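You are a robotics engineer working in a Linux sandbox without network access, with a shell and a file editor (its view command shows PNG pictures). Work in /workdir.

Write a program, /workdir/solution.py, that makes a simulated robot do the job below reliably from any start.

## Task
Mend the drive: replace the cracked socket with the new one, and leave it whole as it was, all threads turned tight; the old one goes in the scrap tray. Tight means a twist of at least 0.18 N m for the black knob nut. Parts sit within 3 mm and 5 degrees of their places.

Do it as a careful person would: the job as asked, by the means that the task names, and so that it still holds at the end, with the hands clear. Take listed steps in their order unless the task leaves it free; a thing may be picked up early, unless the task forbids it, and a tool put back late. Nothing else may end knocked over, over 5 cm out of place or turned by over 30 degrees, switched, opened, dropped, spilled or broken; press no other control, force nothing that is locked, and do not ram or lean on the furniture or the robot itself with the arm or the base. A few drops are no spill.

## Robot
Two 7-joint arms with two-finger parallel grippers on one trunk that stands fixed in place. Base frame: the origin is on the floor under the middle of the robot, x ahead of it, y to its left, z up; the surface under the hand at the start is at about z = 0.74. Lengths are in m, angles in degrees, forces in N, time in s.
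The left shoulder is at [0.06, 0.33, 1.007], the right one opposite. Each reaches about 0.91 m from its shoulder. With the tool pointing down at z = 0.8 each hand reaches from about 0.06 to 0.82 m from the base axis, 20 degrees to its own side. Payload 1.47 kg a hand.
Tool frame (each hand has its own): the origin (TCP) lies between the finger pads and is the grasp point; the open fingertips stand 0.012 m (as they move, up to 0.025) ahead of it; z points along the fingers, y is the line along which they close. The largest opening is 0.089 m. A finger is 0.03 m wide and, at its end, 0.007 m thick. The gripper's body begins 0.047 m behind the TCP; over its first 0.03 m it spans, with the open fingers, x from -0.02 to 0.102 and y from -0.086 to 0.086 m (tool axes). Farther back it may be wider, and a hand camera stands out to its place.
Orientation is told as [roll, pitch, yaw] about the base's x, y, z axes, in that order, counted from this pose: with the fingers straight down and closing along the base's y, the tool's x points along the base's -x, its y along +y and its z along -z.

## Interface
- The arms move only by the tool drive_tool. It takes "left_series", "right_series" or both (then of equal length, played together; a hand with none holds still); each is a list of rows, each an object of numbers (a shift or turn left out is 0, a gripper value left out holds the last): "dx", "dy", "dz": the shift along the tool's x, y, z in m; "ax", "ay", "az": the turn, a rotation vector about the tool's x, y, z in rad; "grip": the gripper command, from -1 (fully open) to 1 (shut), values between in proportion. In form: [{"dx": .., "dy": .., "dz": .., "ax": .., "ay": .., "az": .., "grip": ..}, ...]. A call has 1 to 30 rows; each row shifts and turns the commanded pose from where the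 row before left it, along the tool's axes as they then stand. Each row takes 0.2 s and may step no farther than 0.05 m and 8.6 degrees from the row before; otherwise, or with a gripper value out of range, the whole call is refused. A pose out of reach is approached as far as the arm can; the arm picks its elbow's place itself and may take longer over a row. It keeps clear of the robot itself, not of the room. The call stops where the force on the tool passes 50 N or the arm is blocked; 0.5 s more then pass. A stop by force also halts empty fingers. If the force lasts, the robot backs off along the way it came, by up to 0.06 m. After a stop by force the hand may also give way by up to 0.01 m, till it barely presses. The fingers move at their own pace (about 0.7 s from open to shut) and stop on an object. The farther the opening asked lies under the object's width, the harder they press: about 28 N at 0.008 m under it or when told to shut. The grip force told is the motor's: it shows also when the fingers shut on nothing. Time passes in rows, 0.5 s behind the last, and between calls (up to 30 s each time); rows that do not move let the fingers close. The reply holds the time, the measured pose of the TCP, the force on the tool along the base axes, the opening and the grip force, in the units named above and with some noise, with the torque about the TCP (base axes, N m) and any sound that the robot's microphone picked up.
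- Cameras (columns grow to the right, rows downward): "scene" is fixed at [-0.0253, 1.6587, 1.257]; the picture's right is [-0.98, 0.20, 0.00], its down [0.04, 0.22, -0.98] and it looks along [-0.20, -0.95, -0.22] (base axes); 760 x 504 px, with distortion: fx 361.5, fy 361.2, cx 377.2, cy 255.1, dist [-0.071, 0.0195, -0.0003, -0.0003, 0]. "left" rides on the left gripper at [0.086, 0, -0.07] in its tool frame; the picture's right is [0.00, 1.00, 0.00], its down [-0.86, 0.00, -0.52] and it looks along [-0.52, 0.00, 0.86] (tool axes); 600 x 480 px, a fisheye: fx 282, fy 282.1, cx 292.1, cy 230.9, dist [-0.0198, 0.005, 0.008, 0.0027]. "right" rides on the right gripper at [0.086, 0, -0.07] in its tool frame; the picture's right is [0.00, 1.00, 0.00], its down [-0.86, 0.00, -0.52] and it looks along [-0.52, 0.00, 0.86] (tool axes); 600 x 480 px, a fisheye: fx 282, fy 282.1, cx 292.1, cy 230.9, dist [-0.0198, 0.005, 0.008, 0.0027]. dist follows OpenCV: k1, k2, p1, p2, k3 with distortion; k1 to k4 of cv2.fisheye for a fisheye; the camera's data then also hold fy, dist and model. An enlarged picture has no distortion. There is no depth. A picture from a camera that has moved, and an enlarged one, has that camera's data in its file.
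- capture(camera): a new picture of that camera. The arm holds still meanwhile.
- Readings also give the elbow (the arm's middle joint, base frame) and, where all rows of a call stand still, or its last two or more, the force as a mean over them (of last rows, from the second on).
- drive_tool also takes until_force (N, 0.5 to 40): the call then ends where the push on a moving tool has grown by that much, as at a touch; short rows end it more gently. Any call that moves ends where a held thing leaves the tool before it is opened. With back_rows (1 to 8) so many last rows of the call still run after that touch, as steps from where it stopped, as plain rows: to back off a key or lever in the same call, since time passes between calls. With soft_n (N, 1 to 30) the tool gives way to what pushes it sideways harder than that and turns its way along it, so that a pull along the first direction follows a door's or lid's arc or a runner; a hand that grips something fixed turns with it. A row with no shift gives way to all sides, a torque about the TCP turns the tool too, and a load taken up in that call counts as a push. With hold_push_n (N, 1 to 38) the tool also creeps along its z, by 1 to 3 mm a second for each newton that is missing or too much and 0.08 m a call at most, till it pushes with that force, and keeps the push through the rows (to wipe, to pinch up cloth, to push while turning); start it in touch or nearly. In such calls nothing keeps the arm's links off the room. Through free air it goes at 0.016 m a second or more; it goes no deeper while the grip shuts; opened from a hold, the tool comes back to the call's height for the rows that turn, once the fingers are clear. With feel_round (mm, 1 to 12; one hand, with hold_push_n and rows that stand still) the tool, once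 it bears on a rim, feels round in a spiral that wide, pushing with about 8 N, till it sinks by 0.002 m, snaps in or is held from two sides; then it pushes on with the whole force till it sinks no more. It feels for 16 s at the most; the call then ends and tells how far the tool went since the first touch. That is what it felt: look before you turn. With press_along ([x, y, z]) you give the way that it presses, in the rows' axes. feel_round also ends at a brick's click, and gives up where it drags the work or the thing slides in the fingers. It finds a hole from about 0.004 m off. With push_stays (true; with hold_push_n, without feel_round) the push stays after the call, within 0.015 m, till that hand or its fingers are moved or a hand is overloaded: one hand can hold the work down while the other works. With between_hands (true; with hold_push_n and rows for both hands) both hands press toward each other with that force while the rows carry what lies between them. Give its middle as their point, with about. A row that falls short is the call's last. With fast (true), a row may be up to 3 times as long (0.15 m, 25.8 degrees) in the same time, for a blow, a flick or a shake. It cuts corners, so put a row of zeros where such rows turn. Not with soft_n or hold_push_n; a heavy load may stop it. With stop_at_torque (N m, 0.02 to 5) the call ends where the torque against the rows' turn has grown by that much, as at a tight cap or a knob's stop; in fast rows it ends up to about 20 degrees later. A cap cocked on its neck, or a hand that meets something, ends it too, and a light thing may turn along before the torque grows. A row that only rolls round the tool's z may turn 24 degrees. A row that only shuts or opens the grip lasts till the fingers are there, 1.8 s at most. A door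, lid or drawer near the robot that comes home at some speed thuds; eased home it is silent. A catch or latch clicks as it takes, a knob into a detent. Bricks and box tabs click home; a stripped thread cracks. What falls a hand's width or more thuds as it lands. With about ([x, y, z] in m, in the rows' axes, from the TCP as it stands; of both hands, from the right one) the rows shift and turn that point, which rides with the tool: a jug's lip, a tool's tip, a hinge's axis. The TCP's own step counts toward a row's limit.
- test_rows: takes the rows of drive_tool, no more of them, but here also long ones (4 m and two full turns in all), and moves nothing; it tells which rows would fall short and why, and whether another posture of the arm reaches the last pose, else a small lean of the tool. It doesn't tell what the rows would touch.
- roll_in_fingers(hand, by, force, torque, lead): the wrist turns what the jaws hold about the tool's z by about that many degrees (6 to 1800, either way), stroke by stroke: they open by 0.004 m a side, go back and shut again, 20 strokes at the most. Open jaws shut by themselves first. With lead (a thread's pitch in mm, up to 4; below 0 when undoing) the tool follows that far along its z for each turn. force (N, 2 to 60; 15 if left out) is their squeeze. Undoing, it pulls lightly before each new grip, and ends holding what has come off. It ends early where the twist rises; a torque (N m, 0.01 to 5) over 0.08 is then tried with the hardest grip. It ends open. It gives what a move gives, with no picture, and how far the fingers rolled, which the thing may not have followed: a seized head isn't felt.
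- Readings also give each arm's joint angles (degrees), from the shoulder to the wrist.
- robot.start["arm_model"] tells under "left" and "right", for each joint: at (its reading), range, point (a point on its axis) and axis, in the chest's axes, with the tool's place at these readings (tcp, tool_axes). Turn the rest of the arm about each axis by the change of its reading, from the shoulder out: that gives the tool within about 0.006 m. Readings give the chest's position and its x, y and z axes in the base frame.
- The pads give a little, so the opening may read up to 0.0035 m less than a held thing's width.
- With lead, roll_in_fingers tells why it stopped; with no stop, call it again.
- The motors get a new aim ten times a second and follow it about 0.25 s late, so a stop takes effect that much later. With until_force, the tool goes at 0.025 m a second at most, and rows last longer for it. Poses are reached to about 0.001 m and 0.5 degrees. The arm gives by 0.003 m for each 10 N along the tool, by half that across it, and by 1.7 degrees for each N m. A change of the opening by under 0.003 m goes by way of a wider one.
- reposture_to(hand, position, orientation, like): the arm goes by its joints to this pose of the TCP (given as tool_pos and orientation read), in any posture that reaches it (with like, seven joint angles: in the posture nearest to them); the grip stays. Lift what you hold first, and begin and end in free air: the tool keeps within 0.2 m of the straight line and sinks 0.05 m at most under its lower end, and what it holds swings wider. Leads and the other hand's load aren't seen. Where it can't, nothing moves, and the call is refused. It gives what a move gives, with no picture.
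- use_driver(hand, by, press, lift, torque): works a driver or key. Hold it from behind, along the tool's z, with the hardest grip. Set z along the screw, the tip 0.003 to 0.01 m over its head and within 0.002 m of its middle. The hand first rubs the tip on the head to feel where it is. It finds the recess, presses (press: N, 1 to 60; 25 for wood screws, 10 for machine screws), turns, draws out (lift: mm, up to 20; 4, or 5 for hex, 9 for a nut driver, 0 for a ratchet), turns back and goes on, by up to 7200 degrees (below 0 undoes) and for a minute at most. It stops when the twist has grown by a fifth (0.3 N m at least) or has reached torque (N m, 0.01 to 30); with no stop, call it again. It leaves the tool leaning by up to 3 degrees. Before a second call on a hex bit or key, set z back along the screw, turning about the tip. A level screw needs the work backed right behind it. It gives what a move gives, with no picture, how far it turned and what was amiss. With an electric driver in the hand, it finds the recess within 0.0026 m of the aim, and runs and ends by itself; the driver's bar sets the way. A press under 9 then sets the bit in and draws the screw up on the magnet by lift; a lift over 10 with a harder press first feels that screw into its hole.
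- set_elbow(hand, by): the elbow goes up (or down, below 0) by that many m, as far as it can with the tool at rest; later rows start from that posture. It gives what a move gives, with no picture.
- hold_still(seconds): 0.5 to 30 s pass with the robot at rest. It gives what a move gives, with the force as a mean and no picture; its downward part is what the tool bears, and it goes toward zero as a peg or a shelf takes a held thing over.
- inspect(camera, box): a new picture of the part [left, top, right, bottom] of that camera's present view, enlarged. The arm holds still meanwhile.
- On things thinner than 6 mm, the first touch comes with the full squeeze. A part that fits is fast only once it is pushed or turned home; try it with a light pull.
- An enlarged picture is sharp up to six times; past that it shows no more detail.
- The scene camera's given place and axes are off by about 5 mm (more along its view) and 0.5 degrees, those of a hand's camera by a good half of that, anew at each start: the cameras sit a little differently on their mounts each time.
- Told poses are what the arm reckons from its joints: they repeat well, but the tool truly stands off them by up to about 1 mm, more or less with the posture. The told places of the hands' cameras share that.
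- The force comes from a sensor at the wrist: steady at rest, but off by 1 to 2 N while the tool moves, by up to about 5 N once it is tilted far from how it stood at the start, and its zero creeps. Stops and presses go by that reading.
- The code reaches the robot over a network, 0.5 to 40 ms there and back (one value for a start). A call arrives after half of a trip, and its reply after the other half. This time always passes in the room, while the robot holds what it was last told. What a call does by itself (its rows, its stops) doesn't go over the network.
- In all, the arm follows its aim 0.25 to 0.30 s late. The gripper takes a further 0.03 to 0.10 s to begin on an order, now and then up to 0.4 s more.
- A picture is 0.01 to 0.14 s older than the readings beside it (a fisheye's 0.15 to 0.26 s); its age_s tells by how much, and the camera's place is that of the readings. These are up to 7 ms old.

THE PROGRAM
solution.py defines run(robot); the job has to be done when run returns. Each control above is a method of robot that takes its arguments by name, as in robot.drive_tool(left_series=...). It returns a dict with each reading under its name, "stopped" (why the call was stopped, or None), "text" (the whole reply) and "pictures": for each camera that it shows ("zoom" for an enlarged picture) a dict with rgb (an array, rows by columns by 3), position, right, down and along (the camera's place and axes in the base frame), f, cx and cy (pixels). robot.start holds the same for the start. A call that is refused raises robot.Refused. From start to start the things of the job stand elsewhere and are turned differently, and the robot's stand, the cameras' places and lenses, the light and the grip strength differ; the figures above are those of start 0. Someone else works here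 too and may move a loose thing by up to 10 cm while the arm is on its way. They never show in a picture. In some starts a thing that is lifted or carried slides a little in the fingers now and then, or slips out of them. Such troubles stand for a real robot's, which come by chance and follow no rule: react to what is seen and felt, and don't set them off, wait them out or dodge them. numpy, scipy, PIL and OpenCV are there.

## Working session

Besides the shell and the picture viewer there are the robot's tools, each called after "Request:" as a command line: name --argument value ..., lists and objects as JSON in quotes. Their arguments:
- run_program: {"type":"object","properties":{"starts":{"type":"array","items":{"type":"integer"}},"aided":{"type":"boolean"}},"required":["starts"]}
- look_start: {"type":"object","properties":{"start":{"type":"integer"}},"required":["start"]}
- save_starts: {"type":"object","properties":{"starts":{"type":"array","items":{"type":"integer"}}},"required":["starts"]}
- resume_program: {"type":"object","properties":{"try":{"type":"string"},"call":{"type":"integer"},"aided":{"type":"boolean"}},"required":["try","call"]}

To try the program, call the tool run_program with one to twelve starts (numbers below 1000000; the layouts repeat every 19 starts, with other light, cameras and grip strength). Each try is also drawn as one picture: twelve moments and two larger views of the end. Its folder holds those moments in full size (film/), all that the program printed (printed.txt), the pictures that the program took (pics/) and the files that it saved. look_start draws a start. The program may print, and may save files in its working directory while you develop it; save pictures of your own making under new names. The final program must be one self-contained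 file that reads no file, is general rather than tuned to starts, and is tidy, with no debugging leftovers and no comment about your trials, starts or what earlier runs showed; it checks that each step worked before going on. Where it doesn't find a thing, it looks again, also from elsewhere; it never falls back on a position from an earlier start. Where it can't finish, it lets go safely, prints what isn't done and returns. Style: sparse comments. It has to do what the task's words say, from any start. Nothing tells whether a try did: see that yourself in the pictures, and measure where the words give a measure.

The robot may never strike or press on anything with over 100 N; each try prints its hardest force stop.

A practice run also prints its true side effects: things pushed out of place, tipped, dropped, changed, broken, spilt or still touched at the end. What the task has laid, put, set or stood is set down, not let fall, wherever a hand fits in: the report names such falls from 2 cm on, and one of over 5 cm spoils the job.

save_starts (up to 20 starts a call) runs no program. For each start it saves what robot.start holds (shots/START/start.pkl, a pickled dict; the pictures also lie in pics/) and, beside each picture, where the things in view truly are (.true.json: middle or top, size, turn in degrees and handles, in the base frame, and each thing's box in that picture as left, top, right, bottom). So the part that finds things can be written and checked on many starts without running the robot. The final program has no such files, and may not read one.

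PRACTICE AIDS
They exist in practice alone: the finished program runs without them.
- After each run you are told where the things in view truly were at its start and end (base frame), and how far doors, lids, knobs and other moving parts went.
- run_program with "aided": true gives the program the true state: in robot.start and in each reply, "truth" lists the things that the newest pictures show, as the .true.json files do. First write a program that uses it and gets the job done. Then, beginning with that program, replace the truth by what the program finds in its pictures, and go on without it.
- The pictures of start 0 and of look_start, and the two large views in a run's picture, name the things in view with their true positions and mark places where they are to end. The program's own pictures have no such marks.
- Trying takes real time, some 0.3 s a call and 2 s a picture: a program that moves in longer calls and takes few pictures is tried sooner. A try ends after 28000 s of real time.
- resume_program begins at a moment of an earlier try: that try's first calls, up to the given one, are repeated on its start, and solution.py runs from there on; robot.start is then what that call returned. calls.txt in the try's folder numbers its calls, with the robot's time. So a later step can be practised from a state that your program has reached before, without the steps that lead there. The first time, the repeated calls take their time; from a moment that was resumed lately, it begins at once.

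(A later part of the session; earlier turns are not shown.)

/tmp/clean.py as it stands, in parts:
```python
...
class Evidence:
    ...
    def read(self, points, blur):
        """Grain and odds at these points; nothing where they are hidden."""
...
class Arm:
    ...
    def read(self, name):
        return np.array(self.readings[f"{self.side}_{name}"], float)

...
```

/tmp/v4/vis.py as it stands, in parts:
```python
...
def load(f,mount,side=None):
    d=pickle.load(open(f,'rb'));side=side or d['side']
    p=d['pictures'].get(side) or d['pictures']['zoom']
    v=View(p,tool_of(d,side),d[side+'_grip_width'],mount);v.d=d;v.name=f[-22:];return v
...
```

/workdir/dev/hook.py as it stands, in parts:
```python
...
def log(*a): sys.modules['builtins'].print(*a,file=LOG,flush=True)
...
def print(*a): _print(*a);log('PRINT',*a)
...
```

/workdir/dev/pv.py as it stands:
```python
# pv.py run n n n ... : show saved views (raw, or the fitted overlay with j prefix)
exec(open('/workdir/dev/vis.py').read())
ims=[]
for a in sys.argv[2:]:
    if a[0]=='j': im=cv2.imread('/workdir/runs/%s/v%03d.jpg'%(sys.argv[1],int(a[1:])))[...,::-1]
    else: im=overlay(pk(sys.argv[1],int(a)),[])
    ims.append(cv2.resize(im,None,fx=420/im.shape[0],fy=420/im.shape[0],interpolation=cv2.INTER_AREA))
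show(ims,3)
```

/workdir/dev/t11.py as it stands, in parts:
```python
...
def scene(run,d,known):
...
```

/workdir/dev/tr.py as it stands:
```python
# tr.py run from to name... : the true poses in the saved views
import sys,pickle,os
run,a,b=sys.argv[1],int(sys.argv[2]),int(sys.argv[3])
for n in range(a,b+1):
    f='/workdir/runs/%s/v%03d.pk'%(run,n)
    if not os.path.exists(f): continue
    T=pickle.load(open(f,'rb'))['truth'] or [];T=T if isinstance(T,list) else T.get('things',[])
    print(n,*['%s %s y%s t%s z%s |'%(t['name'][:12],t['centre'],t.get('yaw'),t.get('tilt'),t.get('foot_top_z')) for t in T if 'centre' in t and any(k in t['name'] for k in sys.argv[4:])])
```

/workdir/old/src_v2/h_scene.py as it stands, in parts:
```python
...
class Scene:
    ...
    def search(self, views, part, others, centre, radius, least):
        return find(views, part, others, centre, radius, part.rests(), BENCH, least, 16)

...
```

```bash
cd /workdir; python3 - <<'E'
import glob,re
for f in sorted(glob.glob('runs/01[0-9]_*/log.txt')+glob.glob('runs/02*/log.txt')):
    L=open(f).read().split('\n');part=''
    for i,l in enumerate(L):
        if l.startswith('> carry'): part=l[8:].split('(')[0].strip()
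        if l.startswith('> push_home') and part.startswith('spring'):
            seg=[];j=i+1
            while j<len(L) and not L[j].startswith('>'): seg.append(L[j]);j+=1
            heard=[re.search('heard: (\w+)',s).group(1) for s in seg if 'heard' in s]
            tr=[s for s in seg if 'true' in s]
            zs=[re.search(r'p\[[^\]]* ([\d.]+) *\]',s).group(1) for s in seg if 'until_force' in s]
            print(f.split('/')[1],heard,zs,re.sub(r' z\[[^]]*\]','',tr[-1].strip()) if tr else '')
E
grep -n "pop" runs/024_start123/log.txt | cut -c1-250; sed -n 538,548p runs/024_start123/log.txt | cut -c1-250
```

```text
012_start0 ['snap'] ['884.5', '884.5'] true {[0.563, 0.118, 0.805] y-100.0 t0} {[0.517, 0.098, 0.864] y-100.0 t0}
014_start1 ['snap', 'pop'] ['886.', '886.'] true {[0.538, 0.235, 0.805] y-132.0 t0} {[0.489, 0.243, 0.864] y-131.0 t0}
014_start11 ['snap'] ['884.7', '884.7'] true {[0.657, 0.081, 0.805] y-65.0 t0} {[0.631, 0.039, 0.864] y-65.0 t0}
014_start2 ['snap'] ['884.6', '884.5'] true {[0.601, 0.149, 0.805] y-81.0 t0} {[0.564, 0.115, 0.864] y-82.0 t0}
014_start6 ['snap'] ['885.', '885.'] true {[0.665, 0.097, 0.805] y-90.0 t0} {[0.624, 0.069, 0.864] y-90.0 t0}
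014_start7 ['snap'] ['884.5', '884.5'] true {[0.574, 0.179, 0.805] y-152.0 t0} {[0.53, 0.202, 0.864] y-152.0 t0}
014_start8 ['snap', 'pop'] ['884.8', '884.8'] true {[0.615, 0.238, 0.805] y-41.0 t0} {[0.608, 0.188, 0.864] y-40.0 t0}
014_start9 ['snap'] ['885.1', '885.1'] true {[0.598, 0.245, 0.805] y-112.0 t0} {[0.549, 0.235, 0.864] y-112.0 t0}
018_start100 ['snap'] ['884.9', '884.9'] true {[0.57, 0.012, 0.805] y-91.0 t0} {[0.528, -0.015, 0.864] y-91.0 t0}
018_start101 ['snap'] ['884.3', '884.2'] true {[0.671, 0.098, 0.805] y-87.0 t0} {[0.631, 0.068, 0.864] y-87.0 t0}
018_start102 ['snap'] ['884.8', '884.8'] true {[0.573, 0.18, 0.805] y-152.0 t0} {[0.529, 0.204, 0.864] y-152.0 t0}
018_start103 ['snap'] ['888.5', '884.6'] true {[0.615, 0.238, 0.805] y-41.0 t0} {[0.608, 0.188, 0.864] y-40.0 t0}
018_start104 ['snap'] ['888.7', '884.9'] true {[0.598, 0.245, 0.805] y-112.0 t0} {[0.55, 0.235, 0.864] y-112.0 t0}
018_start106 ['snap'] ['884.8', '884.8'] true {[0.657, 0.081, 0.805] y-65.0 t0} {[0.631, 0.039, 0.864] y-65.0 t0}
019_start121 [] ['896.', '901.3', '902.3'] true {[0.53, 0.202, 0.882] y-151.0 t90} {[0.573, 0.179, 0.805] y-152.0 t0}
019_start121 [] ['889.4', '884.6'] true {[0.573, 0.179, 0.805] y-152.0 t0} {[0.532, 0.202, 0.864] y-154.0 t90}
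019_start122 [] ['887.9', '887.5'] true {[0.615, 0.237, 0.805] y-41.0 t0} {[0.608, 0.189, 0.864] y136.0 t180}
019_start123 [] ['888.2', '887.3'] true {[0.598, 0.245, 0.805] y-112.0 t0} {[0.543, 0.216, 0.864] y-110.0 t22}
019_start124 ['snap'] ['887.1', '884.9'] true {[0.568, 0.191, 0.805] y-85.0 t0} {[0.529, 0.16, 0.864] y-84.0 t0}
022_start120 ['snap'] ['884.9', '884.9'] true {[0.67, 0.098, 0.805] y-87.0 t0} {[0.63, 0.068, 0.864] y-88.0 t0}
022_start121 ['snap'] ['885.2', '885.2'] true {[0.573, 0.18, 0.805] y-152.0 t0} {[0.529, 0.203, 0.864] y-151.0 t0}
022_start124 ['snap'] ['887.6', '885.1'] true {[0.566, 0.189, 0.805] y-84.0 t0} {[0.528, 0.158, 0.864] y-84.0 t0}
022_start126 [] ['885.9', '885.9'] true {[0.55, 0.135, 0.805] y-122.0 t0} {[0.5, 0.134, 0.864] y59.0 t90}
024_start121 [] ['888.4', '884.4'] true {[0.573, 0.179, 0.805] y-152.0 t0} {[0.53, 0.203, 0.864] y-151.0 t90}
024_start122 [] ['888.9', '888.6', '901.3', '902.1'] true {[0.609, 0.188, 0.882] y-40.0 t90} {[0.615, 0.238, 0.805] y-41.0 t0}
024_start122 [] ['888.6', '888.3'] true {[0.615, 0.238, 0.805] y-41.0 t0} {[0.608, 0.188, 0.864] y-41.0 t90}
024_start123 [] ['889.1', '900.3', '900.'] true {[0.551, 0.235, 0.88] y-111.0 t1} {[0.598, 0.245, 0.805] y-112.0 t0}
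024_start123 ['snap'] ['884.3', '884.3'] true {[0.598, 0.245, 0.805] y-112.0 t0} {[0.549, 0.235, 0.864] y-111.0 t0}
024_start124 ['snap'] ['883.9', '883.9'] true {[0.567, 0.191, 0.805] y-85.0 t0} {[0.528, 0.16, 0.864] y-85.0 t0}
024_start125 ['snap'] ['884.8', '884.8'] true {[0.657, 0.081, 0.805] y-65.0 t0} {[0.63, 0.038, 0.864] y-64.0 t0}
024_start127 [] ['889.', '888.4'] true {[0.655, 0.112, 0.805] y-110.0 t0} {[0.606, 0.1, 0.866] y-110.0 t0}
225:   c185 drive l t339 n6 {'until_force': 15} p[549.7 233.5 906.5] o[   0.2   -0.2 -112.5] F[-0.4  0.   0.1] M[-0.01 -0.06  0.01] w11.2 q[ 11   9   0 116   0  54  78]  heard: pop
> push_home left   (real 1124)
   c396 drive l t703 n11 {'until_force': 8} p[549.8 234.  889.1] o[  -0.1   -0.1 -111.3] F[-1.3  0.9  1.1] M[-0.06  0.03 -0.03] w11.2 q[  9  11   2 117   0  52  80] stopped in row 10 (left hand): TOUCH 
   c397 drive l t704 n4 {'until_force': 15} p[549.4 234.  900.3] o[   0.    -0.1 -111.2] F[-0.2  0.2 -0.1] M[-0.02 -0.03  0.  ] w11.2 q[  9  10   2 117   0  54  80]  
   c398 drive l t706 n3 {'until_force': 5.0} p[550.2 233.7 900. ] o[   0.4    0.5 -111.2] F[-0.13  0.29 -0.17] M[-0.03  0.01  0.01] w11.2 q[  9  10   2 117  -1  53  81]  
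  fit [81] spring pack m0.87 [-0.75 -0.05 27.07] r[ 0.  -0.3  0.8] d[-0.22 -0.1  -0.05 -0.03 -0.19 -0.18] | drive m0.72 [604.44 240.89 740.09] y-112.1 t0.2 d[-0.03  0.06  0.18  0.04 -0.04 -0.  ] | 
     true {[0.551, 0.235, 0.88] y-111.0 t1 z[0.872, 0.887]} {[0.598, 0.245, 0.805] y-112.0 t0 z[0.74, 0.87]}
  held True [-0.75 -0.05 27.07] r[ 0.  -0.3  0.8] d[-0.22 -0.1  -0.05 -0.03 -0.19 -0.18]
> push_home left   (real 1133)
   c400 drive l t709 n11 {'until_force': 8} p[548.9 234.  884.3] o[  -0.2    0.2 -111.3] F[ 0.9  0.3 -2. ] M[-0.13  0.07 -0.04] w11.2 q[  9  11   2 118  -1  52  80] stopped in row 11 (left hand): TOUCH heard: snap
   c401 drive l t712 n16 {'until_force': 12} p[549.  234.1 884.3] o[  -0.1    0.1 -111.3] F[-0.2  0.8  0.3] M[-0.18  0.04 -0.04] w11.2 q[  9  11   2 118  -1  51  80] stopped in row 9 (left hand): TOUCH 
   c402 drive l t712 n1  p[548.9 234.  884.2] o[  -0.1    0.1 -111.3] F[-0.23  0.23  0.08] M[-0.05 -0.03  0.01] w28.0 q[  9  11   2 118  -1  51  80]  <stdin>:9: SyntaxWarning: invalid escape sequence '\w'
```

```bash
cd /workdir; grep -n "push_home" runs/024_start127/log.txt; awk '/^> install.*spring/{f=1} /^> carry guard/{f=0} f' runs/024_start127/log.txt | sed -E "s/\[ +/[/g; s/ +/ /g; s/ \]/]/g; s/ q\[[^]]*\]//" | cut -c1-260; for s in 1 8; do grep -B3 -A3 "pop" runs/014_start$s/log.txt | tail -7 | sed -E "s/\[ +/[/g; s/ +/ /g; s/ \]/]/g; s/ q\[[^]]*\]//"| cut -c1-220; done; python3 dev/pv.py 024_start127 82 83 84 j82 j83 j84
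```

```text
445:> push_home left   (real 1056)
453:> push_home left   (real 1065)
487:> push_home left   (real 1124)
495:> push_home left   (real 1132)
528:> push_home left   (real 1175)
561:> push_home left   (real 1210)
595:> push_home left   (real 1248)
> install left spring pack (real 1199)
 c405 drive l t724 n10 p[607.3 99.7 915.6] o[-0.1 0.7 69.6] F[-0.2 0.1 -0.2] M[0. -0.04 0.03] w11.1 
 fit [82] spring pack m0.83 [-0.6 0.98 27.52] r[0.2 0.3 179.9] d[0.29 0.28 0.09 0.04 0.33 0.03] | drive m0.65 [660.03 109.6 740.73] y-110.0 t0.3 d[-0.77 0.7 -0.09 -0.05 0.01 0.15] | 
 true {[0.607, 0.1, 0.895] y-110.0 t1 z[0.888, 0.902]} {[0.655, 0.112, 0.805] y-110.0 t0 z[0.74, 0.87]}
 held True [-0.93 1.09 28.08] r[0.3 1.3 179.9] d[-0.04 0.39 0.65 -0.06 -0.69 -0.]
 c407 drive l t726 n5 {'until_force': 5.0} p[606.2 99.1 902.1] o[-0.3 1.1 70.2] F[-0.5 0.2 -0.2] M[-0.01 -0.08 0.03] w11.1 
 fit [83] spring pack m0.91 [-1.42 0.97 27.82] r[0.3 0.9 -180.] d[-0.49 -0.12 -0.26 -0.03 0.43 0.09] | drive m0.67 [660.53 110. 740.66] y-110.0 t0.3 d[0.5 0.39 -0.06 -0.03 -0. -0.01] | 
 true {[0.606, 0.099, 0.882] y-110.0 t1 z[0.874, 0.889]} {[0.655, 0.112, 0.805] y-110.0 t0 z[0.74, 0.87]}
 held True [-1.42 0.97 27.82] r[0.3 0.9 -180.] d[-0.49 -0.12 -0.26 -0.03 0.43 0.09]
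 c409 drive l t728 n2 p[606. 100. 901.1] o[-0.3 1.1 69.7] F[-0.2 0. -0.2] M[0.02 -0.04 0.02] w11.1 
> push_home left (real 1210)
 c410 drive l t731 n11 {'until_force': 8} p[607. 99.5 889.] o[-0.2 1. 69.9] F[-0.7 0.6 0.5] M[0.02 0. 0.] w11.1 stopped in row 11 (left hand): TOUCH 
 c411 drive l t733 n16 {'until_force': 12} p[607.1 100. 888.4] o[-0.3 1.3 69.7] F[-1. 0.8 0.9] M[0.02 0.01 -0.01] w11.1 stopped in row 10 (left hand): TOUCH 
 c412 drive l t734 n1 p[607.2 98.8 888.3] o[-0.1 0.9 69.7] F[-0.42 0.12 -0.11] M[0.05 -0.04 0.02] w27.9 
 c413 drive l t736 n7 p[607.5 101.9 958.2] o[-0.2 1.3 69.7] F[-0.2 -0.1 -0.4] M[0.02 -0.03 0.02] w27.9 
 fit [84] drive m0.67 [660.52 109.84 740.46] y-110.1 t0.3 d[-0.01 -0.16 -0.2 -0.05 0.01 -0.05] | spring pack m0.78 [605.83 100.65 860.29] y-110.4 t0.4 d[-0.76 -0.38 -0.26 -0.04 -0.04 -0.11] | 
 true {[0.655, 0.112, 0.805] y-110.0 t0 z[0.74, 0.87]} {[0.606, 0.1, 0.866] y-110.0 t0 z[0.859, 0.873]}
> push_home left (real 585)
 c261 drive l t502 n11 {'until_force': 8} p[489.7 243.4 886.] o[-0.3 -0.1 49.2] F[0. 0.5 1.1] M[-0.03 -0.02 -0.02] w11.2 stopped in row 11 (left hand): TOUCH heard: snap
 c262 drive l t504 n10 {'until_force': 12} p[489.7 243.4 886.] o[-0.3 -0.1 49.2] F[0.1 0.6 1.] M[-0.06 0.03 -0.02] w11.2 stopped in row 8 (left hand): TOUCH 
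 c263 drive l t505 n1 p[489.6 243.4 885.9] o[-0.3 -0.1 49.2] F[0.28 0.29 0.39] M[-0.03 0.05 -0.01] w28.0 heard: pop
 c264 drive l t507 n6 p[489.8 243.1 955.9] o[-0.3 -0.1 49.2] F[-0.1 0.4 0.4] M[-0.06 -0.02 0.01] w28.0 
 fit [54] dull m0.87 [542.72 231.18 739.94] y-132.0 t0.3 d[-0.41 -0.59 0.01 0.01 0.03 -0.27] | spring pack m0.81 [488.96 243.42 857.38] y-131.6 t0.3 d[-0.22 -0.34 -0.19 -0.01 -0. 0.2] | 
 true {[0.538, 0.235, 0.805] y-132.0 t0 z[0.74, 0.87]} {[0.489, 0.243, 0.864] y-131.0 t0 z[0.857, 0.871]}
> push_home left (real 564)
 c260 drive l t482 n11 {'until_force': 8} p[608. 189.1 884.8] o[-0.3 0.5 140.5] F[0.5 0.4 0.3] M[0.07 0.05 -0.06] w11.2 stopped in row 11 (left hand): TOUCH heard: snap
 c261 drive l t484 n10 {'until_force': 12} p[608. 189.1 884.8] o[-0.4 0.5 140.5] F[0.5 0.2 0.4] M[0.1 0.07 -0.05] w11.2 stopped in row 9 (left hand): TOUCH 
 c262 drive l t485 n1 p[608. 189.2 884.7] o[-0.4 0.5 140.5] F[-0.11 0.15 0.1] M[-0.01 -0.05 0.01] w28.0 heard: pop
 c263 drive l t487 n7 p[608.1 188.7 954.6] o[-0.4 0.5 140.5] F[-0.1 0.4 -0.3] M[-0.06 -0.03 0.] w28.0 
 fit [53] dull m0.83 [620.27 243.16 739.66] y-41.3 t0.5 d[0.22 -0.41 -0.22 -0.01 -0.05 0.09] | spring pack m0.78 [608.21 188.79 857.33] y-40.9 t0.4 d[0.16 -0.23 0.09 0.05 0.05 0.49] | 
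 true {[0.615, 0.238, 0.805] y-41.0 t0 z[0.74, 0.87]} {[0.608, 0.188, 0.864] y-40.0 t0 z[0.857, 0.871]}
```

View /tmp/m.png

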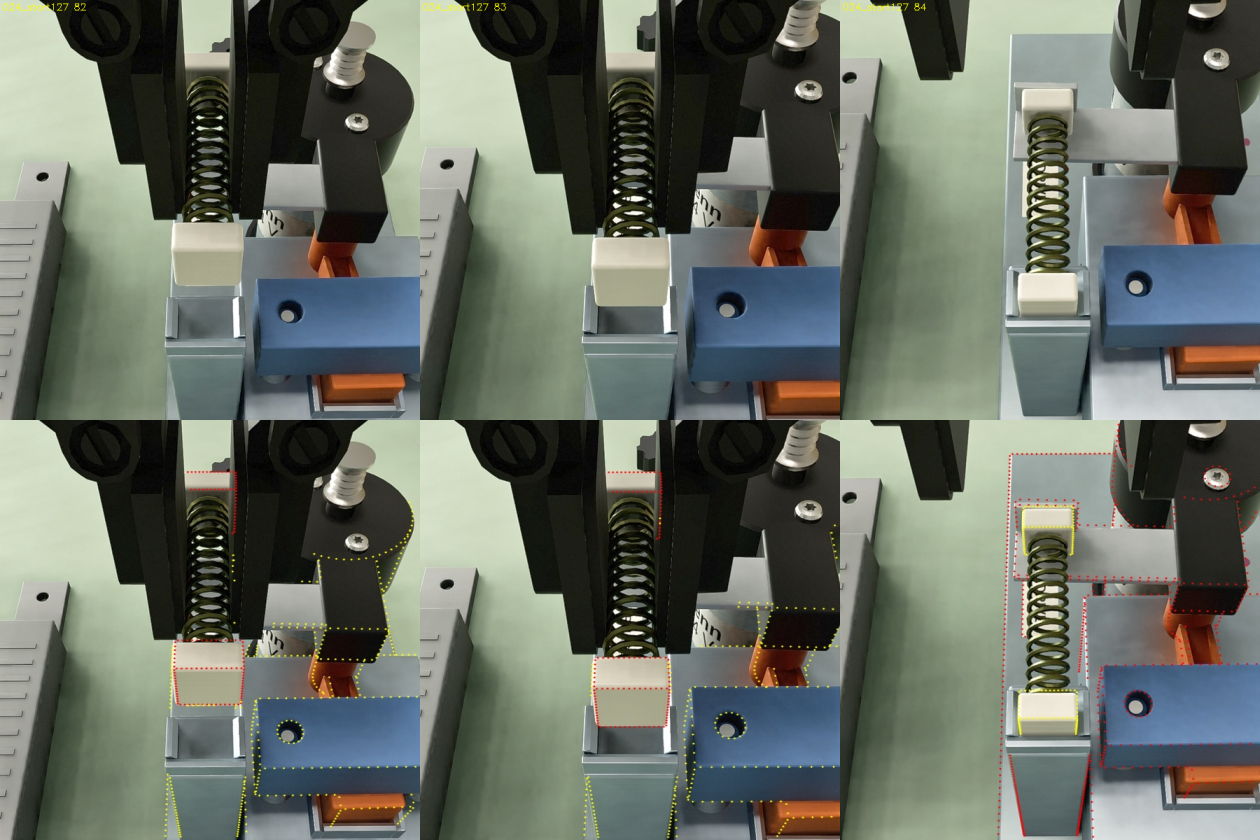

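```bash
cd /workdir; ls runs/024_start121 | grep -v "^v[0-9]"; cat runs/024_start121/printed.txt; ls shots | head -3; python3 - <<'E'
import json,glob
f=sorted(glob.glob('/workdir/shots/*/pics/*scene.true.json'))[0]
d=json.load(open(f))
for t in (d if isinstance(d,list) else d.get('things',d)): print(t)
E
cat dev/x_nut.py | head -30
```

```text
calls.txt
film
film.png
loc008.pk
loc017.pk
loc050.pk
loc070.pk
loc102.pk
loc133.pk
loc143.pk
log.txt
pics
printed.txt
solution.py
first knob nut: it slipped out of the fingers
second knob nut: it slipped out of the fingers
cracked socket: it slipped out of the fingers
keeper: it slipped out of the fingers
spring pack: it slipped out of the fingers
The drive is mended.
0
1
10
{'name': 'drive frame', 'centre': [0.564, 0.118, 0.805], 'size': [0.254, 0.123, 0.13], 'yaw': -100.0, 'tilt': 0, 'foot_top_z': [0.74, 0.87], 'box': [130, 273, 193, 318]}
{'name': 'new socket', 'centre': [0.359, 0.041, 0.752], 'size': [0.067, 0.022, 0.024], 'yaw': -84.0, 'tilt': 0, 'foot_top_z': [0.74, 0.764], 'box': [217, 290, 223, 299]}
{'name': 'keeper block', 'centre': [0.562, 0.069, 0.846], 'size': [0.022, 0.068, 0.02], 'yaw': -100.0, 'tilt': 0, 'foot_top_z': [0.836, 0.857], 'box': [163, 277, 174, 281]}
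{'name': 'drive motor', 'centre': [0.56, 0.147, 0.816], 'size': [0.085, 0.084, 0.128], 'yaw': -100.0, 'tilt': 0, 'foot_top_z': [0.752, 0.88], 'box': [146, 276, 174, 308]}
{'name': 'pulley guard', 'centre': [0.57, 0.117, 0.872], 'size': [0.236, 0.037, 0.029], 'yaw': -100.0, 'tilt': 0, 'foot_top_z': [0.857, 0.886], 'box': [138, 268, 176, 288]}
{'name': 'tension spring pack', 'centre': [0.518, 0.098, 0.864], 'size': [0.061, 0.014, 0.014], 'yaw': -100.0, 'tilt': 0, 'foot_top_z': [0.857, 0.871], 'box': [168, 272, 179, 277]}
{'name': 'black knob nut', 'centre': [0.587, 0.22, 0.873], 'size': [0.03, 0.03, 0.02], 'yaw': -100.0, 'tilt': 0, 'foot_top_z': [0.863, 0.883], 'box': [138, 279, 148, 285]}
{'name': 'black knob nut', 'centre': [0.553, 0.013, 0.873], 'size': [0.03, 0.03, 0.02], 'yaw': -100.0, 'tilt': 0, 'foot_top_z': [0.863, 0.883], 'box': [167, 265, 175, 271]}
{'name': 'cracked socket', 'centre': [0.565, 0.088, 0.828], 'size': [0.067, 0.022, 0.024], 'yaw': -100.0, 'tilt': 0, 'foot_top_z': [0.816, 0.84], 'box': [161, 281, 170, 289]}
{'name': 'scrap tray', 'top': [0.458, -0.145, 0.744], 'size': [0.128, 0.098], 'yaw': -58.0}
{'name': 'scrap tray', 'centre': [0.458, -0.145, 0.752], 'size': [0.14, 0.11, 0.025], 'yaw': -60.0, 'tilt': 0, 'foot_top_z': [0.74, 0.765], 'box': [191, 276, 222, 291]}
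def _unscrew(self, arm, hold):
    def yaw():
        self.robot.capture(camera='left');log('EXP',tstr('knob'),tstr('dull'))
    start=arm.pose;yaw()
    def back(a):
        arm.drive([grip_row(hold.opening)]+winding(hold,-a)+[STILL]);arm.settle(start)
    for name,o in [('plain',{}),('soft1',dict(soft_n=1)),('soft2',dict(soft_n=2)),('softst',dict(soft_n=1,stop_at_torque=.1))]:
        log('EXP',name)
        try:
            arm.drive([grip_row(0)]+[STILL]*2);arm.drive(winding(hold,180)+[STILL]*3,**o);yaw();back(180)
        except self.robot.Refused as e: pass
        start=raised(start,.0005)
    log('EXP roll');arm.readings.update(self.robot.roll_in_fingers(hand='left',by=-360,lead=-1,force=15));log('EXP',arm.readings['text'][-300:].replace('\n',' '));yaw()
    arm.readings.update(self.robot.roll_in_fingers(hand='left',by=1800,lead=1,force=15,torque=.28));log('EXP',arm.readings['text'][-300:].replace('\n',' '));yaw()
    arm.grip(.04);arm.move(raised(start,.05))
    log('EXP drift')
    for k in range(4): arm.drive(winding(hold,180)+[STILL]);arm.drive(winding(hold,-180)+[STILL])
    log('EXP small')
    for k in range(6): arm.drive([{'dy':.0002}])
    for k in range(6): arm.drive([{'dy':-.0002}])
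    raise SystemError
Job.unscrew=_unscrew
_dp=drive_parts
def drive_parts():
    P=_dp();return [P[1],P[0]]+P[2:]
```

```bash
cd /workdir; python3 dev/tr.py 024_start123 34 69 keeper | awk '{printf "%s ", $0; if (NR%2==0) print ""}' | cut -c1-200;  python3 dev/tr.py 024_start121 1 120 spring | grep -v " t0 " | head -40
```

```text
34 keeper block [0.745, 0.194, 0.751] y93.0 t90 z[0.74, 0.762] | 35 keeper block [0.745, 0.194, 0.751] y93.0 t90 z[0.74, 0.762] | 
36 keeper block [0.745, 0.194, 0.751] y93.0 t90 z[0.74, 0.762] | 37 keeper block [0.745, 0.194, 0.751] y93.0 t90 z[0.74, 0.762] | 
38 keeper block [0.745, 0.194, 0.751] y93.0 t90 z[0.74, 0.762] | 39 keeper block [0.745, 0.194, 0.751] y93.0 t90 z[0.74, 0.762] | 
40 keeper block [0.745, 0.194, 0.751] y93.0 t90 z[0.74, 0.762] | 41 keeper block [0.745, 0.194, 0.751] y93.0 t90 z[0.74, 0.762] | 
42 keeper block [0.745, 0.194, 0.751] y93.0 t90 z[0.74, 0.762] | 43 keeper block [0.745, 0.194, 0.751] y93.0 t90 z[0.74, 0.762] | 
44 keeper block [0.745, 0.194, 0.751] y93.0 t90 z[0.74, 0.762] | 45 keeper block [0.745, 0.194, 0.751] y93.0 t90 z[0.74, 0.762] | 
46 keeper block [0.745, 0.194, 0.751] y93.0 t90 z[0.74, 0.762] | 47 keeper block [0.745, 0.194, 0.751] y93.0 t90 z[0.74, 0.762] | 
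48 keeper block [0.745, 0.194, 0.751] y93.0 t90 z[0.74, 0.762] | 49 keeper block [0.745, 0.194, 0.751] y93.0 t90 z[0.74, 0.762] | 
50 keeper block [0.745, 0.194, 0.751] y93.0 t90 z[0.74, 0.762] | 51 keeper block [0.745, 0.194, 0.751] y93.0 t90 z[0.74, 0.762] | 
52 keeper block [0.745, 0.194, 0.751] y93.0 t90 z[0.74, 0.762] | 53 keeper block [0.745, 0.194, 0.751] y93.0 t90 z[0.74, 0.762] | 
54 keeper block [0.745, 0.194, 0.751] y93.0 t90 z[0.74, 0.762] | 55 keeper block [0.745, 0.194, 0.751] y93.0 t90 z[0.74, 0.762] | 
56 keeper block [0.745, 0.194, 0.751] y93.0 t90 z[0.74, 0.762] | 57 keeper block [0.745, 0.194, 0.751] y93.0 t90 z[0.74, 0.762] | 
58 keeper block [0.745, 0.194, 0.751] y93.0 t90 z[0.74, 0.762] | 59 keeper block [0.745, 0.194, 0.751] y93.0 t90 z[0.74, 0.762] | 
60 keeper block [0.745, 0.194, 0.751] y93.0 t90 z[0.74, 0.762] | 61 keeper block [0.746, 0.194, 0.766] y-15.0 t90 z[0.755, 0.777] | 
62 keeper block [0.64, 0.597, 0.989] y-117.0 t179 z[0.978, 1.0] | 63 keeper block [0.64, 0.596, 0.75] y-117.0 t180 z[0.74, 0.76] | 
64 keeper block [0.64, 0.596, 0.75] y-117.0 t180 z[0.74, 0.76] | 65 keeper block [0.64, 0.596, 0.75] y-117.0 t180 z[0.74, 0.76] | 
66 keeper block [0.639, 0.596, 0.765] y-117.0 t180 z[0.755, 0.776] | 67 keeper block [0.587, 0.198, 0.89] y-112.0 t180 z[0.879, 0.9] | 
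68 keeper block [0.586, 0.199, 0.866] y-112.0 t180 z[0.856, 0.876] | 69 keeper block [0.587, 0.198, 0.846] y-112.0 t180 z[0.836, 0.857] | 
101 tension spri [0.491, 0.4, 0.762] y-152.0 t1 z[0.755, 0.77] |
102 tension spri [0.478, 0.396, 0.747] y-161.0 t90 z[0.74, 0.754] |
103 tension spri [0.478, 0.396, 0.747] y-161.0 t90 z[0.74, 0.754] |
104 tension spri [0.478, 0.396, 0.747] y-161.0 t90 z[0.74, 0.754] |
105 tension spri [0.478, 0.396, 0.747] y-161.0 t90 z[0.74, 0.754] |
106 tension spri [0.478, 0.396, 0.747] y-161.0 t90 z[0.74, 0.754] |
107 tension spri [0.478, 0.396, 0.747] y-161.0 t90 z[0.74, 0.754] |
108 tension spri [0.478, 0.396, 0.747] y-161.0 t90 z[0.74, 0.754] |
109 tension spri [0.478, 0.396, 0.747] y-161.0 t90 z[0.74, 0.754] |
110 tension spri [0.479, 0.395, 0.762] y-161.0 t90 z[0.755, 0.769] |
111 tension spri [0.53, 0.203, 0.895] y-152.0 t90 z[0.888, 0.903] |
112 tension spri [0.53, 0.203, 0.88] y-151.0 t90 z[0.873, 0.887] |
113 tension spri [0.53, 0.203, 0.864] y-151.0 t90 z[0.857, 0.871] |
114 tension spri [0.53, 0.203, 0.864] y-151.0 t90 z[0.857, 0.871] |
115 tension spri [0.53, 0.203, 0.864] y-151.0 t90 z[0.857, 0.871] |
116 tension spri [0.53, 0.203, 0.864] y-151.0 t90 z[0.857, 0.871] |
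117 tension spri [0.53, 0.203, 0.864] y-151.0 t90 z[0.857, 0.871] |
118 tension spri [0.53, 0.203, 0.864] y-151.0 t90 z[0.857, 0.871] |
119 tension spri [0.53, 0.203, 0.864] y-152.0 t90 z[0.857, 0.871] |
120 tension spri [0.53, 0.203, 0.864] y-152.0 t90 z[0.857, 0.871] |
```

```bash
cd /workdir; python3 dev/pv.py 024_start123 64 65 69 29 30 38; cp /tmp/m.png /tmp/m1.png; python3 dev/pv.py 024_start121 108 109 113; grep -n "fit \[.*spring" runs/024_start121/log.txt | head -8 | cut -c1-80;  grep -n "fit \[.*keeper" runs/024_start123/log.txt | head -4 | cut -c1-80
```

```text
258:  fit [28] drive m0.88 [576.07 172.08 740.01] y-152.0 t0.2 d[ 0.28 -0.49  0.
261:  fit [29] spring pack m0.89 [528.6  202.05 857.91] y-151.8 t0.2 d[-0.16 -0.
265:  fit [30] spring pack m0.86 [-0.82  0.63 27.3 ] r[ 0.  -0.   0.3] d[-0.38  
270:  fit [31] spring pack m0.90 [-0.96  0.67 27.27] r[ 0.  -0.1  0.4] d[-0.14  
277:  fit [32] spring pack m0.86 [490.91 400.38 739.99] y-152.1 t0.1 d[ 0.74  0.
637:  fit [99] spring pack m0.86 [490.97 400.14 739.97] y-152.1 t0.0 d[ 0.06 -0.
640:  fit [100] spring pack m0.92 [490.68 400.13 740.29] y-151.8 t0.2 d[-0.29 -0
645:  fit [101] spring pack m0.83 [-0.73 -0.08 27.52] r[0.2 0.1 0.3] d[-0.69  0.
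273:  fit [30] drive m0.83 [603.63 241.56 739.96] y-112.3 t0.1 d[-0.93  0.85  0.
276:  fit [31] keeper m0.93 [585.33 197.19 837.71] y-112.2 t0.1 d[ 0.   -0.22  0
280:  fit [32] keeper m0.80 [ 0.22  0.75 30.91] r[ -0.4   0.1 -89.4] d[-0.47  0.
420:  fit [59] keeper m0.96 [746.56 183.6  751.85] y-86.4 t89.1 d[ 1.22  0.25 -0
```

View /tmp/m1.png

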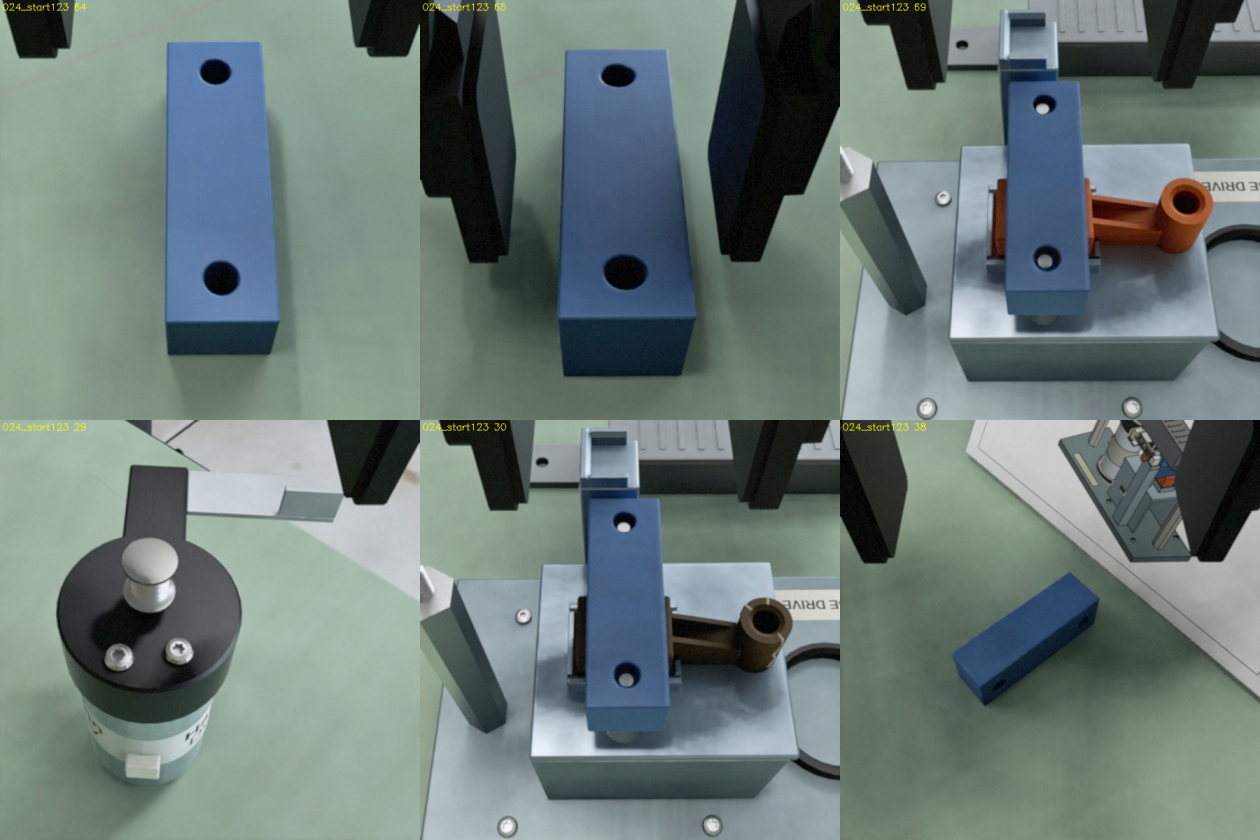

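View /tmp/m.png

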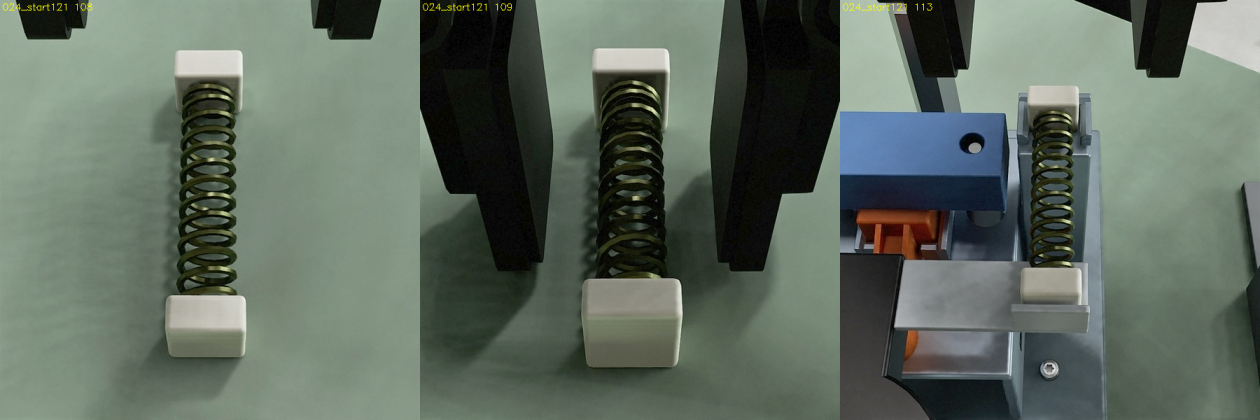

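```bash
cd /workdir; cat dev/vis.py; cat dev/t18.py | head -30; grep -h "feel_round" runs/0*/log.txt | cut -c1-330 | head
```

```text
import pickle,glob,os,sys,time
for f in ['a_head','b_solid','c_parts','d_view','e_find']:
    if os.path.exists(f'/workdir/src/{f}.py'): exec(compile(open(f'/workdir/src/{f}.py').read(),f,'exec'))
np.set_printoptions(precision=2,suppress=True,linewidth=200)
def tool_of(d,side): return pose(d[side+'_tool_pos'],Rotation.from_euler('xyz',d[side+'_orientation'],degrees=True).as_matrix()@DOWN)
def load(f,mount,side=None):
    d=pickle.load(open(f,'rb'));side=side or d['side']
    p=d['pictures'].get(side) or d['pictures']['zoom']
    v=View(p,tool_of(d,side),d[side+'_grip_width'],mount);v.d=d;v.name=f[-22:];return v
def overlay(v,bodies,z=1,grip=False):
    im=(255*(v.rgb/255)**0.7).astype('u1');im=cv2.resize(im,None,fx=z,fy=z,interpolation=cv2.INTER_CUBIC)
    cols=[(255,0,0),(255,255,0),(0,255,255),(255,0,255),(0,255,0),(255,128,0),(128,128,255),(255,255,255)]
    for i,b in enumerate(bodies):
        if not hasattr(b.shape,'points'): continue
        P,_=v.outline(b,bodies)
        for u in (v.project(apply(b.world(v.tool),P))+.5)*z-.5: cv2.circle(im,(int(u[0]*16),int(u[1]*16)),14,cols[i%8],-1,cv2.LINE_AA,4)
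    if grip:
        for s in v.hand.solids:
            for a,b,*_ in s.edges():
                u=v.project(apply(v.tool,np.linspace(a,b,12)))*z
                if np.abs(u).max()<3000: cv2.polylines(im,[u.astype('i4')],False,(0,255,0))
    im=np.ascontiguousarray(im[::-1,::-1]);cv2.putText(im,getattr(v,'name',''),(3,14),0,.45,(255,255,0))
    return im
def show(ims,cols=3,f='/tmp/m.png'):
    h=max(i.shape[0] for i in ims);w=max(i.shape[1] for i in ims);W=np.zeros((h*((len(ims)+cols-1)//cols),w*cols,3),'u1')
    for k,i in enumerate(ims): W[h*(k//cols):h*(k//cols)+i.shape[0],w*(k%cols):w*(k%cols)+i.shape[1]]=i
    cv2.imwrite(f,W[...,::-1])
def pstr(T): return '%s yaw %.2f tilt %.2f'%(T[:3,3]*1000,yaw_of(T),tilt_of(T))
def ortho(v,T,z,xr,yr,res=0.2):
    xs=np.arange(*xr,res);ys=np.arange(*yr,res)[::-1]
    X=np.stack([*np.meshgrid(xs,ys),np.full((len(ys),len(xs)),z)],-1)*MM
    u=v.project(apply(T,X)).astype('f4')
    im=cv2.remap((255*(v.rgb/255)**0.7).astype('u1'),u,None,cv2.INTER_LINEAR)
    for x in range(int(np.ceil(xr[0]/10))*10,int(xr[1]),10):
        i=int(round((x-xr[0])/res));im[::4,i]=(255,0,0);cv2.putText(im,str(x),(i+2,10),0,.35,(255,255,0))
    for y in range(int(np.ceil(yr[0]/10))*10,int(yr[1]),10):
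        i=int(round((ys[0]-y)/res))
        if 0<=i<len(ys): im[i,::4]=(255,0,0);cv2.putText(im,str(y),(0,i-2),0,.35,(255,255,0))
    return im

import json
def shot(i):
    d=pickle.load(open(f'/workdir/shots/{i}/start.pkl','rb'));L={}
    for c in ('left','right','scene'):
        for f in glob.glob(f'/workdir/shots/{i}/pics/*_{c}.true.json'):
            for t in (lambda j: j if isinstance(j,list) else j['things'])(json.load(open(f))):
                if 'centre' in t: L[t['name']]=flat(*t['centre'][:2],.74,t['yaw'])
    V=[View(d['pictures'][s],tool_of(d,s),d[s+'_grip_width'],np.zeros(6)) for s in ('left','right')]
    for v,s in zip(V,'LR'): v.name=f'{i}{s}';v.d=d
    if 'drive frame' in L: L['drive frame']=L['drive frame']@flat(0,.007,0)
    return V,L
SEATS=dict(socket=(29.3,0,76.4),keeper=(47.85,0,96.8),motor=(-42.2,0,12.4),spring=(27.5,-48.05,117.6),guard=(0,0,117.9))
def whole(): return joined([(frame_shape(),np.eye(4))]+[(globals()[n+'_shape'](),pose(np.array(c)*MM)) for n,c in SEATS.items()]+[(nut_shape(),flat(x,0,.1238)) for x in (.105,-.105)])
def pk(run,n,mount=None):
    d=pickle.load(open(f'/workdir/runs/{run}/v{n:03d}.pk','rb'));p=d['p'];p['rgb']=cv2.imdecode(np.frombuffer(p['rgb'],'u1'),1)[...,::-1]
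    v=View(p,d['tool'],d['width'],d['mount'] if mount is None else mount);v.name=f'{run} {n}';return v
# plannability of located poses in a forced-drop run: t18.py run locnumber
__name__='x';exec(open('/workdir/dev/t7.py').read());exec(open('/workdir/dev/t11.py').read().split('def scene',1)[1].join(['def scene','']))
for run,n in zip(sys.argv[1::2],sys.argv[2::2]):
    d=pickle.load(open(f'/workdir/runs/{run}/loc{int(n):03d}.pk','rb'));d['first']=int(n)
    V,L=shot(int(run.split('start')[1])%19);R.start=V[0].d;J=Job(R);pp,dr,others=scene(run,d,{});dr.shape=whole();J.bench=BenchMap([pk(run,k,pk(run,5).mount) for k in (1,2,3,4)],others);J.drive.T=d['drive'];J.tray.T=d['tray'];J.tray.lost=False
    for p,(n,T,fixed,lost,off) in zip(J.parts,d['parts']): p.T,p.fixed,p.lost,p.offset=T,fixed,lost,off
    part=[p for p in J.parts if p.name==d['name']][0];J.set_fixed(part,False);part.lost=False;out=[]
    go(J,part,J.seat_places,out);print(run,*out,sep=' | ')
   c264 drive l t459 n3 {'hold_push_n': 10, 'feel_round': 2.5} p[593.7 215.7 843.3] o[  1.3  -0.4 157.6] F[-2.56  0.57  5.59] M[ 0.01 -0.04  0.01] w66.8 q[ 28  24 -19 108  11  50 -18] stopped in row 3 (left hand): it sank and bears again, or is held from two sides the left tool went since the first touch: [0.0002, 0.0003, -0.005
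   c509 drive l t863 n3 {'hold_push_n': 10, 'feel_round': 2.5} p[531.  202.  884.7] o[  -0.6   -0.5 -152.4] F[-1.41  1.38  7.9 ] M[ 0.26 -0.06 -0.23] w11.2 q[ 10  10   6 119  -2  52  44]  the left tool went since the first touch: [0.0015, 0.0004, -0.0045]
   c363 drive l t676 n3 {'hold_push_n': 10, 'feel_round': 2.5} p[675.7  69.1 843.3] o[   0.5    2.  -176.8] F[-1.12 -1.03  6.75] M[0.18 0.05 0.  ] w66.7 q[ 10  47  20  72 -17  62  35] stopped in row 3 (left hand): it sank and bears again, or is held from two sides the left tool went since the first touch: [-0.0021, 0.0005, 0.000
   c316 drive l t561 n3 {'hold_push_n': 10, 'feel_round': 2.5} p[640.9 222.9 843.9] o[   1.6   -1.5 -132. ] F[-2.87 -0.35  6.08] M[-0.06  0.   -0.01] w67.3 q[ 27  32 -21  96  16  54  48] stopped in row 3 (left hand): it sank and bears again, or is held from two sides the left tool went since the first touch: [-0.0012, 0.0008, -0
   c266 drive l t473 n3 {'hold_push_n': 10, 'feel_round': 2.5} p[640.4 222.1 843.5] o[   1.5   -0.4 -132. ] F[-2.31  0.21  6.13] M[-0.02  0.07  0.02] w66.7 q[ 32  32 -26  97  19  53  46] stopped in row 3 (left hand): it sank and bears again, or is held from two sides the left tool went since the first touch: [-0.0009, 0.0006, -0
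   c345 drive l t625 n3 {'hold_push_n': 10, 'feel_round': 2.5} p[644.7  85.4 844.3] o[  4.4  14.6 162.4] F[0.52 0.95 7.38] M[ 0.04 -0.05  0.  ] w66.9 q[ 14  30   8 102  -1  33   4] stopped in row 3 (left hand): it sank and bears again, or is held from two sides the left tool went since the first touch: [-0.0013, 0.0024, -0.0022]
```

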